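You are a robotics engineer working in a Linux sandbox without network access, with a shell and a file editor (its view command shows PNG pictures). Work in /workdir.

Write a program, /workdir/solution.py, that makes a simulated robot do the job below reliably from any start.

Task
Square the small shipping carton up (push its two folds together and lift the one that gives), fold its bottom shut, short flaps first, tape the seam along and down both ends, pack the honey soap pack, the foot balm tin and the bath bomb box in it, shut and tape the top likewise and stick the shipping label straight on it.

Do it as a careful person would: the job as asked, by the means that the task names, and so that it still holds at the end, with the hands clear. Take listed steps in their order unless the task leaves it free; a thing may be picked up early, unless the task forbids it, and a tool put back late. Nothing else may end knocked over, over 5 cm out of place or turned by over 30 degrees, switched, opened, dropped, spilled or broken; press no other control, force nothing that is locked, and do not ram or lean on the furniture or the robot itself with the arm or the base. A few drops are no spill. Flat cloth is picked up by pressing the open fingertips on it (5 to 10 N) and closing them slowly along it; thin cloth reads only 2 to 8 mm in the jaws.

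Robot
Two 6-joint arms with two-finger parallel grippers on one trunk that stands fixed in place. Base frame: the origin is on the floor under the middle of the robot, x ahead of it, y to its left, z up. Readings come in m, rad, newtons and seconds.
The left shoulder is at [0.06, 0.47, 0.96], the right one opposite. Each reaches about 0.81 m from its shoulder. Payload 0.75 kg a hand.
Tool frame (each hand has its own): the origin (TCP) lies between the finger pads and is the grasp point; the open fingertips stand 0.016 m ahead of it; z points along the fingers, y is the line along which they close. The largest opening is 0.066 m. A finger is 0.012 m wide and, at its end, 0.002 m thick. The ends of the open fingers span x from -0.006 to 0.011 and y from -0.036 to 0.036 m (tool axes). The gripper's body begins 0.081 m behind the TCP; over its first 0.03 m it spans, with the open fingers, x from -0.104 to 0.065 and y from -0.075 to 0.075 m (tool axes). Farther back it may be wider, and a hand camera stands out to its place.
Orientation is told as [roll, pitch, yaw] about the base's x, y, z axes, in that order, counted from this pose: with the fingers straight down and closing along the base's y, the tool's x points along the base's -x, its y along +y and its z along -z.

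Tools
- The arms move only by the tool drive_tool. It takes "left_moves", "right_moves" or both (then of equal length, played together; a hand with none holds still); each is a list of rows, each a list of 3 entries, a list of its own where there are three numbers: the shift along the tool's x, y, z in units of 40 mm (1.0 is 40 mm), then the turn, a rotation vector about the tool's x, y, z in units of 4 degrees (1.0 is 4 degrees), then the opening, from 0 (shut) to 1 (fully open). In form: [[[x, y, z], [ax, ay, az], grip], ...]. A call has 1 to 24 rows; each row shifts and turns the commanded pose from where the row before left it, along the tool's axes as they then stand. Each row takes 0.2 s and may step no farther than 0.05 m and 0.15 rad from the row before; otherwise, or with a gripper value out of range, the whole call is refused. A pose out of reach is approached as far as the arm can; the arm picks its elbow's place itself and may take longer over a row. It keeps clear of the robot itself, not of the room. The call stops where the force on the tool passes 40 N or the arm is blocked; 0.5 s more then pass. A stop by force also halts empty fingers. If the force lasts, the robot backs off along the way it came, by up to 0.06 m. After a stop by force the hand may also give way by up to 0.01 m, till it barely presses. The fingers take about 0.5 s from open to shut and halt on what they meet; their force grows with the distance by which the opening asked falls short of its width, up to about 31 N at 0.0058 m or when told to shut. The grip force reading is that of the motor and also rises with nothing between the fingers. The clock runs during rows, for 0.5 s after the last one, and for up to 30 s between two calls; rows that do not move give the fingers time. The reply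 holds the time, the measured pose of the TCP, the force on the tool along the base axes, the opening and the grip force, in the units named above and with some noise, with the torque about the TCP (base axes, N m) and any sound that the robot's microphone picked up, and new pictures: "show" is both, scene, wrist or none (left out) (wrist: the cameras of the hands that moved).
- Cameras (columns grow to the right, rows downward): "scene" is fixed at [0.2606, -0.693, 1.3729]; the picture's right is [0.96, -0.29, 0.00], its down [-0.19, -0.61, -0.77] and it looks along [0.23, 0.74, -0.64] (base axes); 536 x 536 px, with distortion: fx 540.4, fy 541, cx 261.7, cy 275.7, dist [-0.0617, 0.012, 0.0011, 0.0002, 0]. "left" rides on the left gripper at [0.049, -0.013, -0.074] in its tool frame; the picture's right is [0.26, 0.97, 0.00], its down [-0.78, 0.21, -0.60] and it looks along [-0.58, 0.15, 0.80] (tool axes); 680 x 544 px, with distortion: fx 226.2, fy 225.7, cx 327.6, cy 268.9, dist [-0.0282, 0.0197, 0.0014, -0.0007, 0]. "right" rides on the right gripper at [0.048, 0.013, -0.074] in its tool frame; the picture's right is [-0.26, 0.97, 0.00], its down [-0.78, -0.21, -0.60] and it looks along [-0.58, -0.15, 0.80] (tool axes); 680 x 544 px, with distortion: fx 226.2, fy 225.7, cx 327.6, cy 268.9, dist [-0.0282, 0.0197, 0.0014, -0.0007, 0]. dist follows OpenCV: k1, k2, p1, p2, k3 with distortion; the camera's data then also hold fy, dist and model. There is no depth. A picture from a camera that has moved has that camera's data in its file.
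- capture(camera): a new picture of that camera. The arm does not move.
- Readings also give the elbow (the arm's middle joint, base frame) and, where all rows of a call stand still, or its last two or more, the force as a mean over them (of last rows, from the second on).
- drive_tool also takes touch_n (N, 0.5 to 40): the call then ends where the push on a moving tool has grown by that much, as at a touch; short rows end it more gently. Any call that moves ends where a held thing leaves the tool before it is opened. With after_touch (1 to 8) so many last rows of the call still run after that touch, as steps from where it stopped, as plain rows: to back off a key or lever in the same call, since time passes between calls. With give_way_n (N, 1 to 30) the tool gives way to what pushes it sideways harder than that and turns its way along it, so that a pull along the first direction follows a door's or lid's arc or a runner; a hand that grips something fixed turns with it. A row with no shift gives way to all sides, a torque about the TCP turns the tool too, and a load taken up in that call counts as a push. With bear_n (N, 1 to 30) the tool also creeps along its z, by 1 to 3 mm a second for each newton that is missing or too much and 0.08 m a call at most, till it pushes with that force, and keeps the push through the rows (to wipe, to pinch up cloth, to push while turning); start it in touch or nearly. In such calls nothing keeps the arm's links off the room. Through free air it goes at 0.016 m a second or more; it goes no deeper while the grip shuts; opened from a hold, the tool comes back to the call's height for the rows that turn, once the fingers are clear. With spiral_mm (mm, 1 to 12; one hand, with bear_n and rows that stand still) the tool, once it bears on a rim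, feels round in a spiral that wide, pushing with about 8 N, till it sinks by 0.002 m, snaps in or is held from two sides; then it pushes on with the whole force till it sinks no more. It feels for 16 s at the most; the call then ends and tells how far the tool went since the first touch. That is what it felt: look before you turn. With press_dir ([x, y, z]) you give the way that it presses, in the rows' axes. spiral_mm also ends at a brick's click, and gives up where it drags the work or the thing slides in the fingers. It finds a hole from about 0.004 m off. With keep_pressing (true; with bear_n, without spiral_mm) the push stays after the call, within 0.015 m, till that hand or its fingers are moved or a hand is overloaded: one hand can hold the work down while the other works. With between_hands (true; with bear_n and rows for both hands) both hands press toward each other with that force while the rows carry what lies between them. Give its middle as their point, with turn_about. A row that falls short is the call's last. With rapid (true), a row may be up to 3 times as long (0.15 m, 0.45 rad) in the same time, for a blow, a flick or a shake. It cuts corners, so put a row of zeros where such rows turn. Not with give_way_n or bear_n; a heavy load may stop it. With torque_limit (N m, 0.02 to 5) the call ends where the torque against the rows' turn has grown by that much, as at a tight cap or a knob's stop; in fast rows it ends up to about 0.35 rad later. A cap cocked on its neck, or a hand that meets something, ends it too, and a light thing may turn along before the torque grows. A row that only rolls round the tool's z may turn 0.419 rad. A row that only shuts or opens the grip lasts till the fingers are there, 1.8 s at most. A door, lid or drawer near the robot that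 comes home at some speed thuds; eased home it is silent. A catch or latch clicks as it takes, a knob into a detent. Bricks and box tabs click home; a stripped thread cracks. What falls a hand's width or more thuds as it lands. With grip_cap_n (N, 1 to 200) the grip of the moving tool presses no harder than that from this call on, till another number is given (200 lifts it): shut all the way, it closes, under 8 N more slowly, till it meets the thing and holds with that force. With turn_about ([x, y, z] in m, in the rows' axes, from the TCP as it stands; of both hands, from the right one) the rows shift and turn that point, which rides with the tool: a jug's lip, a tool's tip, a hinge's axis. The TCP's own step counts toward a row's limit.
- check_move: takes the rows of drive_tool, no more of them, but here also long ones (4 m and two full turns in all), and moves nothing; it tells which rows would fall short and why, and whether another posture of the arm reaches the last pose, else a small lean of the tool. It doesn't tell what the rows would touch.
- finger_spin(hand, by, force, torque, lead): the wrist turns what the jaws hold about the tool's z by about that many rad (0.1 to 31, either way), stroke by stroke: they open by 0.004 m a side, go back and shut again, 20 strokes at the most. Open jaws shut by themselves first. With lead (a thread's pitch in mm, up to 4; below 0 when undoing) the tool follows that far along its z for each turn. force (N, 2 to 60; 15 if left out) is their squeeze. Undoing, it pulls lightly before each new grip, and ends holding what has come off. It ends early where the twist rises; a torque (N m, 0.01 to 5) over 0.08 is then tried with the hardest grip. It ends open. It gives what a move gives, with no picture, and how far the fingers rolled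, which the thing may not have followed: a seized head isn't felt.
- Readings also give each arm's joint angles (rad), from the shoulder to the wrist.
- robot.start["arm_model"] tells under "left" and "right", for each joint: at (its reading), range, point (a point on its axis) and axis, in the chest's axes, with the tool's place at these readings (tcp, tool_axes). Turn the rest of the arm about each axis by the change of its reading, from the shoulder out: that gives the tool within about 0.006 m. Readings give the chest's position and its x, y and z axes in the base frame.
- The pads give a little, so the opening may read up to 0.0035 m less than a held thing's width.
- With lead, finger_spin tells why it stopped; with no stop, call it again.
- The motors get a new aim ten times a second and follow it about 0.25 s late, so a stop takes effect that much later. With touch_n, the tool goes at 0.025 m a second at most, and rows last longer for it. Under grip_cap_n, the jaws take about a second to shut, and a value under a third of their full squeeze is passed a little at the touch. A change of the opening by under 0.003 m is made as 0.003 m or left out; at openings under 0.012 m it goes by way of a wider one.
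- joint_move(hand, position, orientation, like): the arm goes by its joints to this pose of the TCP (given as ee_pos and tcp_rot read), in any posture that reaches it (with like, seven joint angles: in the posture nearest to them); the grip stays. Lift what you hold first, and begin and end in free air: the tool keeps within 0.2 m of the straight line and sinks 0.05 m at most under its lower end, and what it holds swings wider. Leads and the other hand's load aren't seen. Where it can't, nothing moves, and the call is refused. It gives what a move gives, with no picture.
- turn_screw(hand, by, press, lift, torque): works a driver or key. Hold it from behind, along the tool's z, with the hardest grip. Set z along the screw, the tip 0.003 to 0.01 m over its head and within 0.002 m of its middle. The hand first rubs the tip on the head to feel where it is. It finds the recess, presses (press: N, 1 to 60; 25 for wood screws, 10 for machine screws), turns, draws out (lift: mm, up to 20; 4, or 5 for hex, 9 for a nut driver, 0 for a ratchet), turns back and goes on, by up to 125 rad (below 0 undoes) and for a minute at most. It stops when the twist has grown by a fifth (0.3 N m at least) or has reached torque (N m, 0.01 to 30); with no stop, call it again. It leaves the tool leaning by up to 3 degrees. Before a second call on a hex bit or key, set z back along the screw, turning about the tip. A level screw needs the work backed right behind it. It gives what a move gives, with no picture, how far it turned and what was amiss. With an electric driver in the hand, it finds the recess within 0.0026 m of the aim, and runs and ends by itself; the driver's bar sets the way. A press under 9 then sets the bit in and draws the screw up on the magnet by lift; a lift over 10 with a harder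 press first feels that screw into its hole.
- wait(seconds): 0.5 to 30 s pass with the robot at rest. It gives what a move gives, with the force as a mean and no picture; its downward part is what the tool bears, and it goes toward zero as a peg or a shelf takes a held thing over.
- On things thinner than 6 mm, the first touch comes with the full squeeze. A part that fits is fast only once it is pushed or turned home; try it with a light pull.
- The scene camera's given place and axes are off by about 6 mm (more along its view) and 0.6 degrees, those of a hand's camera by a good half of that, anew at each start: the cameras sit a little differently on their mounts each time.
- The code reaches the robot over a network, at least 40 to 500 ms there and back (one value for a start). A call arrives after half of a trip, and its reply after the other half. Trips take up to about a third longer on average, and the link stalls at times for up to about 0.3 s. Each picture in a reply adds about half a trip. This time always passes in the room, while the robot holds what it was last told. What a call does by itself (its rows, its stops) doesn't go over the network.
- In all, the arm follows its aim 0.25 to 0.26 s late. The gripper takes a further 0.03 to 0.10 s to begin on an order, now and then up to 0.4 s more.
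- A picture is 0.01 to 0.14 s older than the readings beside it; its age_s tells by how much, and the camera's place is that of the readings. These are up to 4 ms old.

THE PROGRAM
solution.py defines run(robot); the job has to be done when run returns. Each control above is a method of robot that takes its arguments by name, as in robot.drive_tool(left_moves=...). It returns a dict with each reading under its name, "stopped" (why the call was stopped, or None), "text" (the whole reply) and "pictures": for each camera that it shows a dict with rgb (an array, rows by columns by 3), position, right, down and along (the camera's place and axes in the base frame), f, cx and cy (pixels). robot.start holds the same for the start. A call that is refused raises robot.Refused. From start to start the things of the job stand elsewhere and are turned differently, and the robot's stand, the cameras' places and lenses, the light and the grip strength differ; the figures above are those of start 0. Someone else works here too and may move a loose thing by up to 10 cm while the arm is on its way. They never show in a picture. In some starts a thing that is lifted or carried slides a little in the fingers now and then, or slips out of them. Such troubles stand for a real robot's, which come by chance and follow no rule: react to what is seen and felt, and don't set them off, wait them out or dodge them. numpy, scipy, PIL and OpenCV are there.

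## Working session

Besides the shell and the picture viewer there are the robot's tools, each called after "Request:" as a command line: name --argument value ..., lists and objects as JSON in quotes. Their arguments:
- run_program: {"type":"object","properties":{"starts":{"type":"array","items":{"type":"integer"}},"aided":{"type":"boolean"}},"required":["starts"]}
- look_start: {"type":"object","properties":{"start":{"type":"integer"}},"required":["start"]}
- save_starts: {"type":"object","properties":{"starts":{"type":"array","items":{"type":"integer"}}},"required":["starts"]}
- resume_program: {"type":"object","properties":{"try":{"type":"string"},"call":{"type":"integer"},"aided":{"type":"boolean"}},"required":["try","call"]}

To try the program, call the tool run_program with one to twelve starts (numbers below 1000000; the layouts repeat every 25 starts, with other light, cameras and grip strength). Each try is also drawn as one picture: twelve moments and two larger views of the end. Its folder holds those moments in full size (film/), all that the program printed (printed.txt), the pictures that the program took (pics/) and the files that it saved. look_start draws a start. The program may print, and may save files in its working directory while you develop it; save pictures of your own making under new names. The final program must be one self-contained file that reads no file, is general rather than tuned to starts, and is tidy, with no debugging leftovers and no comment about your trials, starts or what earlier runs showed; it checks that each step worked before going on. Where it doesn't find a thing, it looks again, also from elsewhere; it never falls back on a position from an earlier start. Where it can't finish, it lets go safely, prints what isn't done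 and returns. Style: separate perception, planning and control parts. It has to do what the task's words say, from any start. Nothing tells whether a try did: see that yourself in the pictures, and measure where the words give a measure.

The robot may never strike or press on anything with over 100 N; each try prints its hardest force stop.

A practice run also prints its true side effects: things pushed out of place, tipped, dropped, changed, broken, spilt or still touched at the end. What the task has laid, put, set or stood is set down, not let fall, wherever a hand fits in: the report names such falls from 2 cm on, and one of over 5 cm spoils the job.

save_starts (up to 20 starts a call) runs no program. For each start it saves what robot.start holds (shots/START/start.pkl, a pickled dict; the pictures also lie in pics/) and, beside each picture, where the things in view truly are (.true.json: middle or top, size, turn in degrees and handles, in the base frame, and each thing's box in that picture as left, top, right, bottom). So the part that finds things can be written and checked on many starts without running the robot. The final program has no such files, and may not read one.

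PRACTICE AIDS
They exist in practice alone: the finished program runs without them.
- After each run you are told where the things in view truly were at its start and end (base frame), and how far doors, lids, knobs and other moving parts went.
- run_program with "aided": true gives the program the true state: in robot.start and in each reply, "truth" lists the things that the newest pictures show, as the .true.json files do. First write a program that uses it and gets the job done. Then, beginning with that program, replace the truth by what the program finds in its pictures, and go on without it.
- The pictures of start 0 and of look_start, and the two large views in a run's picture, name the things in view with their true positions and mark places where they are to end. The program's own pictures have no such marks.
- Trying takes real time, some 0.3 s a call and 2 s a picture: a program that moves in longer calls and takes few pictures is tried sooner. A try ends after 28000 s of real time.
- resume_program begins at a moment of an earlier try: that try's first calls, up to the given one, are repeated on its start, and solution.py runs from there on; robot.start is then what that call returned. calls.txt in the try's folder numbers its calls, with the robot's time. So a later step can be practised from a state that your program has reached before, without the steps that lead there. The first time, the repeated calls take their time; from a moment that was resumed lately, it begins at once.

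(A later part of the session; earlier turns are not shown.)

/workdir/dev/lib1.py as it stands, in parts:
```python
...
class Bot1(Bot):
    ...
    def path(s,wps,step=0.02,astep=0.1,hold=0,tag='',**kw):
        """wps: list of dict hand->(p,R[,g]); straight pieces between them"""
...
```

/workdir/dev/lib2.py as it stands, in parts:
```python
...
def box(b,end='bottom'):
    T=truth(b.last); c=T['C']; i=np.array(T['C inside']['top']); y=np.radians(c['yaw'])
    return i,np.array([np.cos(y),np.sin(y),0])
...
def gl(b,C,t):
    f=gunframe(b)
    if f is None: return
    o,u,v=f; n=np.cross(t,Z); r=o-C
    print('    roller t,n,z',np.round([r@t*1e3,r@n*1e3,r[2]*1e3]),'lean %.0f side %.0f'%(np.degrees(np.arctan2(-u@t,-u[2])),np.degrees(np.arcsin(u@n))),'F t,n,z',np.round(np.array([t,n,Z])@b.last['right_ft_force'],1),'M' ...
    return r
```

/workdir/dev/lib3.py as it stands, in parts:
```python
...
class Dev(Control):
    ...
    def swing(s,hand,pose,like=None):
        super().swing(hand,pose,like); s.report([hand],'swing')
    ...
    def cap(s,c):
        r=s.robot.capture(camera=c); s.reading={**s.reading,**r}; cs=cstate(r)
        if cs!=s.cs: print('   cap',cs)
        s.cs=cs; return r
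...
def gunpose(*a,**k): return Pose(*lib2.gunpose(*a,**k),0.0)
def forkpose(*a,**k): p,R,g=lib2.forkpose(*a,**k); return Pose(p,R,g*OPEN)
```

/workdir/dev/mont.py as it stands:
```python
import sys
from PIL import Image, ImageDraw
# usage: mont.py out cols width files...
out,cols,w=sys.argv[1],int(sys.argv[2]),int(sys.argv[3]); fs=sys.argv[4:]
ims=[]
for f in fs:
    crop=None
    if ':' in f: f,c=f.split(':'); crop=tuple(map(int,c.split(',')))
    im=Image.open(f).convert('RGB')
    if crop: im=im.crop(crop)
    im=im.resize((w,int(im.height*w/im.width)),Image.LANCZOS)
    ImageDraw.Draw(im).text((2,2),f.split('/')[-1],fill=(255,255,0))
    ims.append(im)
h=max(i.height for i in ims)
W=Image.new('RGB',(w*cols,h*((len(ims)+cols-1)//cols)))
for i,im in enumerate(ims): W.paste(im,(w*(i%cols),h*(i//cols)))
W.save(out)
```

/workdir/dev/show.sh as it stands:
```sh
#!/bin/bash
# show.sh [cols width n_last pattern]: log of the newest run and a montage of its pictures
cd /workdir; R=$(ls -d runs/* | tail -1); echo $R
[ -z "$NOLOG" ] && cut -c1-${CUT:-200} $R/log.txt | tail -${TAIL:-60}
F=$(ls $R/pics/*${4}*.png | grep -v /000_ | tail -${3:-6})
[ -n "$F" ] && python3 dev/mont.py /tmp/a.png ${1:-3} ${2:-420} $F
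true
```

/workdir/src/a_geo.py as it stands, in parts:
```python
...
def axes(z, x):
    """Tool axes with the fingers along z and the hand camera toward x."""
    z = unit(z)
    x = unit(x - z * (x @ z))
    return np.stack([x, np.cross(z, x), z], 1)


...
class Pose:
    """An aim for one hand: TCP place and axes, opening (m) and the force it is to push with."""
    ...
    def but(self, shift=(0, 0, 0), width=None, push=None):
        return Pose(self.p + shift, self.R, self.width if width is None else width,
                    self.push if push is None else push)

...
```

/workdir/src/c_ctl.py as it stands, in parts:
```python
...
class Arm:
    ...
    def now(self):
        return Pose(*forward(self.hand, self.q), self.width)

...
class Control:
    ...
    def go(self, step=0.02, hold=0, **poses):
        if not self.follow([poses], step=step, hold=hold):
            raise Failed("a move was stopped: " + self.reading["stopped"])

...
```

Request:
resume_program --try "runs/044_start2" --call 163 --aided true

```text
start 2: the program ran to its end; ended at 376 s after 29 calls; force stops 0; side effects: gift carton back bottom is still touched; gift gun is still touched; picture: runs/049_start2/film.png
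truly, at the start (base frame, m): small shipping carton middle [0.445, -0.145, 0.742], turned -90.0 degrees; honey soap pack middle [0.461, 0.181, 0.754], turned 15.0 degrees; small shipping carton inside top [0.4, -0.145, 0.818], turned -90.0 degrees; foot balm tin middle [0.426, 0.086, 0.756], turned -16.0 degrees; bath bomb box middle [0.329, 0.103, 0.761], turned 121.0 degrees; shipping label middle [0.585, 0.125, 0.815], turned -90.0 degrees; small shipping carton left bottom flap middle [0.36, -0.11, 0.748], turned to 0.0 degrees (shut 90.0, open 0.0); small shipping carton front bottom flap middle [0.356, -0.145, 0.742], turned to 0.0 degrees (shut 90.0, open 0.0); small shipping carton back bottom flap middle [0.356, -0.295, 0.751], turned to 0.0 degrees (shut 90.0, open 0.0); small shipping carton left wall middle [0.445, -0.11, 0.748], turned to 2.0 degrees (shut 90.0, open 0.0); small shipping carton back wall middle [0.445, -0.295, 0.751], turned to 178.0 degrees (shut 90.0, open 0.0); label feeder middle [0.611, 0.125, 0.777], turned -90.0 degrees; small shipping carton left top flap middle [0.53, -0.11, 0.748], turned to 0.0 degrees (shut 90.0, open 0.0); small shipping carton front top flap middle [0.534, -0.145, 0.742], turned to 0.0 degrees (shut 90.0, open 0.0); small shipping carton back top flap middle [0.534, -0.295, 0.751], turned to 0.0 degrees (shut 90.0, open 0.0)
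truly, at the end (base frame, m): small shipping carton middle [0.358, -0.111, 0.866], turned -25.0 degrees; honey soap pack middle [0.461, 0.181, 0.754], turned 15.0 degrees; small shipping carton inside top [0.39, -0.041, 0.911], turned -25.0 degrees; foot balm tin middle [0.424, 0.104, 0.756], turned -15.0 degrees; bath bomb box middle [0.329, 0.11, 0.761], turned 118.0 degrees; shipping label middle [0.585, 0.125, 0.815], turned -90.0 degrees; small shipping carton left bottom flap middle [0.322, -0.009, 0.909], turned to 96.5 degrees (shut 90.0, open 0.0); small shipping carton front bottom flap middle [0.374, -0.076, 0.917], turned to 90.5 degrees (shut 90.0, open 0.0); small shipping carton left wall middle [0.287, 0.006, 0.866], turned to 90.6 degrees (shut 90.0, open 0.0); small shipping carton back bottom flap middle [0.404, -0.005, 0.917], turned to 90.7 degrees (shut 90.0, open 0.0); blue tape gun middle [0.521, -0.218, 1.126], turned 61.0 degrees; small shipping carton back wall middle [0.42, 0.03, 0.866], turned to 89.4 degrees (shut 90.0, open 0.0); small shipping carton right bottom flap middle [0.456, -0.071, 0.91], turned to 94.5 degrees (shut 90.0, open 0.0); small shipping carton left top flap middle [0.288, 0.006, 0.781], turned to 1.0 degrees (shut 90.0, open 0.0); small shipping carton front top flap middle [0.358, -0.109, 0.778], turned to 2.0 degrees (shut 90.0, open 0.0); small shipping carton right wall middle [0.491, -0.087, 0.866], turned to 90.6 degrees (shut 90.0, open 0.0)
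truly, parts that move: small shipping carton left bottom flap turns from 90 (shut) to 0 (open) degrees: 0 at the start, 0 to 96.6 on the way, 96.5 at the end; small shipping carton front bottom flap turns from 90 (shut) to 0 (open) degrees: 0 at the start, 0 to 90.6 on the way, 90.5 at the end; small shipping carton back bottom flap turns from 90 (shut) to 0 (open) degrees: 0 at the start, 0 to 90.7 on the way, 90.7 at the end; small shipping carton left wall turns from 90 (shut) to 0 (open) degrees: 2 at the start, 2 to 90.7 on the way, 90.6 at the end; small shipping carton back wall turns from 90 (shut) to 0 (open) degrees: 178 at the start, 89.3 to 178 on the way, 89.4 at the end; small shipping carton left top flap turns from 90 (shut) to 0 (open) degrees: 0 at the start, 0 to 1 on the way, 1 at the end; small shipping carton front top flap turns from 90 (shut) to 0 (open) degrees: 0 at the start, 0 to 2.1 on the way, 2 at the end; small shipping carton back top flap turns from 90 (shut) to 0 (open) degrees: 0 at the start, 0 to 0 on the way, 0 at the end
```

```bash
cd /workdir; TAIL=65 dev/show.sh 3 500 7 | grep -v '^      C' | cut -c1-130
```

```text
runs/049_start2
restored /workdir/runs/044_start2/data.pkl tilt
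[swing] t=336 R[ 0.58  -0.129  1.101] e[ 0. -2. -0.] F[ 5.  1. -2.] w22 a0.4
[] t=338 R[ 0.596 -0.136  1.058] e[-0. -1. -2.] F[-4. -1. -4.] w22 a0.5
    roller t,n,z [-143.   -3.  -39.] lean -16 side 2 F t,n,z [ 3.6 -2.8 -4.4] M [ 0.   -0.11  0.01]
[in] t=340 R[ 0.574 -0.128  1.063] e[ 4. -5.  3.] F[ 7.  1. -4.] w22 a1.4
    roller t,n,z [-125.   -4.  -39.] lean -14 side 2 F t,n,z [-6.4  3.6 -3.5] M [ 0.03 -0.49 -0.02]
[in] t=341 R[ 0.569 -0.126  1.062] e[ 3. -5.  3.] F[ 8. -0. -3.] w22 a1.8
    roller t,n,z [-126.   -4.  -42.] lean -13 side 2 F t,n,z [-7.1  3.2 -3. ] M [ 0.07 -0.63  0.07]
[in] t=342 R[ 0.564 -0.123  1.063] e[ 2. -4.  3.] F[ 8. -0. -2.] w22 a2.1 HEARD rip
    roller t,n,z [-125.   -4.  -43.] lean -11 side 2 F t,n,z [-7.1  3.2 -2.2] M [ 0.06 -0.77  0.  ]
[in] t=343 R[ 0.558 -0.119  1.062] e[ 1. -2.  3.] F[ 8. -0. -4.] w22 a2.1
    roller t,n,z [-124.   -2.  -46.] lean -9 side 2 F t,n,z [-7.9  3.2 -3.7] M [ 0.07 -0.82  0.  ]
[in] t=344 R[ 0.55  -0.113  1.064] e[-2.  1.  4.] F[ 8.  0. -3.] w23 a2.2
    roller t,n,z [-125.   -1.  -49.] lean -7 side 2 F t,n,z [-7.4  3.6 -3.1] M [ 0.05 -0.84 -0.02]
[up] t=346 R[ 0.55  -0.113  1.076] e[-2.  2.  6.] F[ 4. -2. -6.] w23 a2.4 HEARD rip
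    roller t,n,z [-125.    2.  -38.] lean -6 side 3 F t,n,z [-4.5  0.5 -6.3] M [-0.05 -0.9  -0.08]
[up] t=347 R[ 0.55  -0.113  1.083] e[-2.  1.  3.] F[ 4. -2. -6.] w23 a2.2
    roller t,n,z [-126.   -0.  -29.] lean -6 side 3 F t,n,z [-3.9  0.1 -5.8] M [-0.11 -0.94 -0.05]
[up] t=348 R[ 0.55  -0.113  1.095] e[-2.  2.  5.] F[ 6. -2. -5.] w23 a2.3 HEARD rip
    roller t,n,z [-125.   -1.  -19.] lean -6 side 2 F t,n,z [-6.3  1.1 -5.4] M [-0.11 -0.88 -0.08]
[over] t=350 R[ 0.555 -0.113  1.1  ] e[-6.  6. -0.] F[-2. -2. -5.] w23 a1.3
    roller t,n,z [-125.    2.  -12.] lean -7 side 3 F t,n,z [ 1.4 -2.5 -5. ] M [-0.07 -0.34 -0.03]
[over] t=352 R[ 0.563 -0.117  1.119] e[-3.  4. -1.] F[-4. -1. -6.] w22 a0.7
    roller t,n,z [-120.    7.   10.] lean -11 side 4 F t,n,z [ 3.6 -2.8 -5.5] M [-0.03  0.04 -0.04]
[over] t=354 R[ 0.548 -0.111  1.123] e[-4.  4.  1.] F[ 4.  1. -4.] w22 a0.5
    roller t,n,z [-107.    8.   12.] lean -10 side 5 F t,n,z [-2.6  2.7 -3.5] M [-0.    0.02  0.05]
[over] t=356 R[ 0.533 -0.105  1.125] e[-2.  2.  5.] F[4. 1. 6.] w22 a0.7 HEARD rip
    roller t,n,z [-99.   7.  12.] lean -8 side 4 F t,n,z [-3.2  2.3  5.7] M [ 0.05  0.42 -0.04]
[over] t=358 R[ 0.508 -0.093  1.127] e[0. 1. 4.] F[4. 2. 5.] w22 a1.1 HEARD rip
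    roller t,n,z [-81.   6.  11.] lean -6 side 4 F t,n,z [-3.3  3.5  5. ] M [0.08 0.38 0.04]
[over] t=361 R[ 0.48  -0.08   1.132] e[1. 0. 5.] F[3. 2. 5.] w22 a0.9 HEARD rip
    roller t,n,z [-67.   6.  11.] lean -1 side 4 F t,n,z [-2.2  3.1  4.6] M [-0.06  0.28  0.  ]
[over] t=362 R[ 0.465 -0.074  1.133] e[-0.  1.  6.] F[4. 0. 6.] w22 a0.6 HEARD rip
    roller t,n,z [-54.   4.  12.] lean 0 side 4 F t,n,z [-3.   1.8  6.1] M [0.07 0.25 0.07]
[lift] t=365 R[ 0.463 -0.073  1.152] e[-3.  1.  7.] F[-1. -1. -6.] w22 a0.4
    roller t,n,z [-49.   2.  31.] lean -0 side 3 F t,n,z [ 0.7 -1.1 -5.9] M [-0.    0.11 -0.05]
[lift] t=366 R[ 0.464 -0.072  1.165] e[-1.  2. -0.] F[-2. -2. -6.] w22 a0.3
    roller t,n,z [-51.   2.  43.] lean -0 side 3 F t,n,z [ 0.9 -3.1 -5.6] M [-0.03  0.03  0.  ]
[lift] t=370 R[ 0.493 -0.087  1.186] e[ 0. -0.  1.] F[-3. -3. -5.] w22 a0.3
    roller t,n,z [-82.   0.  64.] lean -0 side 3 F t,n,z [ 1.8 -3.7 -4.9] M [-0.01  0.04 -0.01]
[lift] t=373 R[ 0.547 -0.111  1.183] e[-0.  1. -2.] F[-5. -1. -7.] w22 a0.3 HEARD snap
    roller t,n,z [-142.    4.   63.] lean 0 side 4 F t,n,z [ 3.6 -3.1 -7. ] M [-0.02  0.05 -0.02]
[lift] t=376 R[ 0.506 -0.202  1.185] e[1. 0. 0.] F[ 4.  2. -3.] w22 a0.1
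['C right wall', 'bath bomb box', 'blue tape gun', 'foot balm tin', 'honey soap pack', 'shipping label']
```

View /tmp/a.png

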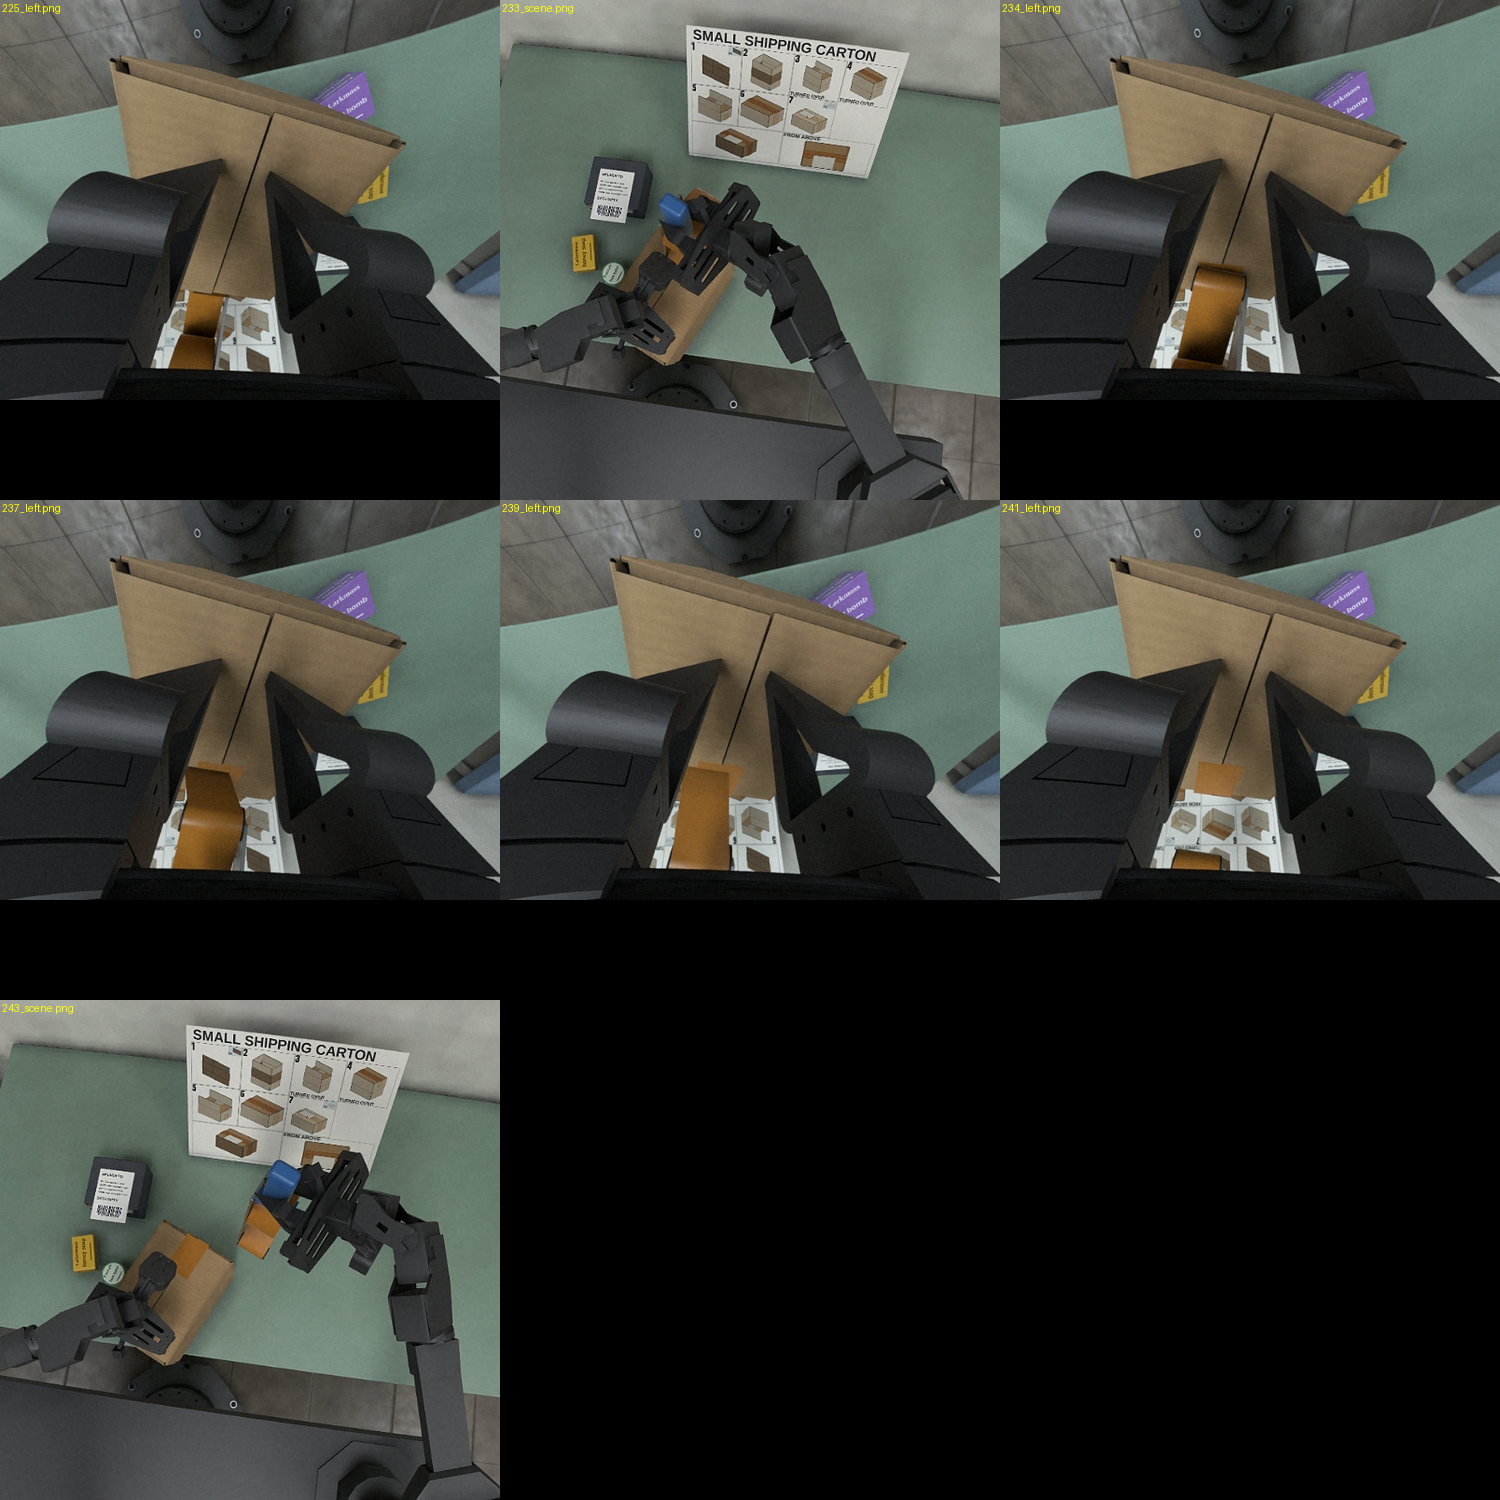

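```bash
cd /workdir
sed -n 17,26p runs/049_start2/calls.txt; cat > solution.py <<'EOF'
import os,sys,time
sys.path.insert(0,'/workdir/dev')
from lib3 import *
def run(robot):
    b=Dev(robot); b.cap('scene')
    c,d=box(b); n=np.cross(Z,d); t=-d; C=np.array([c[0],c[1],0.919])
    A=b.arm['right']; L=b.arm['left']
    off=np.array([0,0.0,-0.001])
    def G(s,z,l,F=(0,0)): return gunpose(C+(s+0.005*F[0])*t+z*Z+off,t,l,beta=54).but(push=F[0]*t+F[1]*Z)
    b.tag='left'
    b.swing('left',Pose(L.now.p+0.04*Z+0.01*n,axes(-Z-0.25*t,t)))
    f=forkpose(C+0.077*n-0.04*t-0.002*Z,-n,90,e=48,r=0.032,w=0.045,xs=t)
    b.go(left=f.but(0.06*n+0.07*Z),hold=1)
    b.tag='top'
    for s,l in ((-0.04,0),(-0.025,3),(-0.01,6),(0.005,10),(0.02,10),(0.035,10),(0.05,10),(0.065,10),(0.08,10),(0.095,10),(0.107,10)):
        b.go(right=G(s,0.012,l,(0,-7)),step=0.005); gl(b,C,t)
    b.cap('scene')
    b.tag='fork'
    b.go(left=f.but(0.01*n+0.02*Z),hold=1); b.go(left=f.but(push=-12*Z-1*n),hold=1)
    b.tag='edge'
    for s,z,l,F in ((0.107,0.016,35,(0,0)),(0.118,0.016,50,(0,0)),(0.131,0.005,58,(0,0)),(0.128,-0.006,58,(-2,0)),(0.126,-0.008,58,(-3,0)),(0.126,-0.008,58,(-4,0)),(0.126,-0.008,58,(-5,0))):
        b.go(right=G(s,z,l,F),step=0.005,hold=1); gl(b,C,t)
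    b.tag='down'
    for z in (-0.016,-0.024,-0.032,-0.04,-0.048,-0.056,-0.064,-0.072):
        b.go(right=G(0.126,z,58,(-5,0)),step=0.005); gl(b,C,t)
    b.cap('scene')
    b.tag='cut'
    for s,z,l in ((0.135,-0.07,58),(0.14,-0.07,45),(0.15,-0.06,35),(0.16,-0.05,25),(0.18,-0.03,25),(0.2,0.0,25),(0.2,0.05,15)):
        b.go(right=G(s,z,l),step=0.01); gl(b,C,t)
    b.go(left=f.but(0.06*n+0.07*Z)); b.cap('scene')
EOF
```

```text
17 36.3 s drive_tool
18 36.5 s capture
19 38.4 s drive_tool
20 41.7 s drive_tool
21 44.1 s drive_tool
22 47.4 s drive_tool
23 47.7 s capture
24 50.0 s drive_tool
25 51.9 s drive_tool
26 52.2 s capture
```

```bash
cd /workdir && tail -12 runs/049_start2/calls.txt && cat solution.py && ls src dev
```

```text
181 362.3 s drive_tool
182 362.6 s capture
183 362.9 s capture
184 364.8 s drive_tool
185 366.5 s drive_tool
186 366.8 s capture
187 369.5 s drive_tool
188 369.7 s capture
189 373.2 s drive_tool
190 373.5 s capture
191 375.6 s drive_tool
192 375.8 s capture
import os,sys,time
sys.path.insert(0,'/workdir/dev')
from lib3 import *
def run(robot):
    b=Dev(robot); b.cap('scene')
    c,d=box(b); n=np.cross(Z,d); t=-d; C=np.array([c[0],c[1],0.919])
    A=b.arm['right']; L=b.arm['left']
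    off=np.array([0,0.0,-0.001])
    def G(s,z,l,F=(0,0)): return gunpose(C+(s+0.005*F[0])*t+z*Z+off,t,l,beta=54).but(push=F[0]*t+F[1]*Z)
    b.tag='left'
    b.swing('left',Pose(L.now.p+0.04*Z+0.01*n,axes(-Z-0.25*t,t)))
    f=forkpose(C+0.077*n-0.04*t-0.002*Z,-n,90,e=48,r=0.032,w=0.045,xs=t)
    b.go(left=f.but(0.06*n+0.07*Z),hold=1)
    b.tag='top'
    for s,l in ((-0.04,0),(-0.025,3),(-0.01,6),(0.005,10),(0.02,10),(0.035,10),(0.05,10),(0.065,10),(0.08,10),(0.095,10),(0.107,10)):
        b.go(right=G(s,0.012,l,(0,-7)),step=0.005); gl(b,C,t)
    b.cap('scene')
    b.tag='fork'
    b.go(left=f.but(0.01*n+0.02*Z),hold=1); b.go(left=f.but(push=-12*Z-1*n),hold=1)
    b.tag='edge'
    for s,z,l,F in ((0.107,0.016,35,(0,0)),(0.118,0.016,50,(0,0)),(0.131,0.005,58,(0,0)),(0.128,-0.006,58,(-2,0)),(0.126,-0.008,58,(-3,0)),(0.126,-0.008,58,(-4,0)),(0.126,-0.008,58,(-5,0))):
        b.go(right=G(s,z,l,F),step=0.005,hold=1); gl(b,C,t)
    b.tag='down'
    for z in (-0.016,-0.024,-0.032,-0.04,-0.048,-0.056,-0.064,-0.072):
        b.go(right=G(0.126,z,58,(-5,0)),step=0.005); gl(b,C,t)
    b.cap('scene')
    b.tag='cut'
    for s,z,l in ((0.135,-0.07,58),(0.14,-0.07,45),(0.15,-0.06,35),(0.16,-0.05,25),(0.18,-0.03,25),(0.2,0.0,25),(0.2,0.05,15)):
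        b.go(right=G(s,z,l),step=0.01); gl(b,C,t)
    b.go(left=f.but(0.06*n+0.07*Z)); b.cap('scene')
dev:
__pycache__
lib0.py
lib1.py
lib2.py
lib3.py
mont.py
show.sh
vis0.py

src:
__pycache__
a_geo.py
c_ctl.py
```

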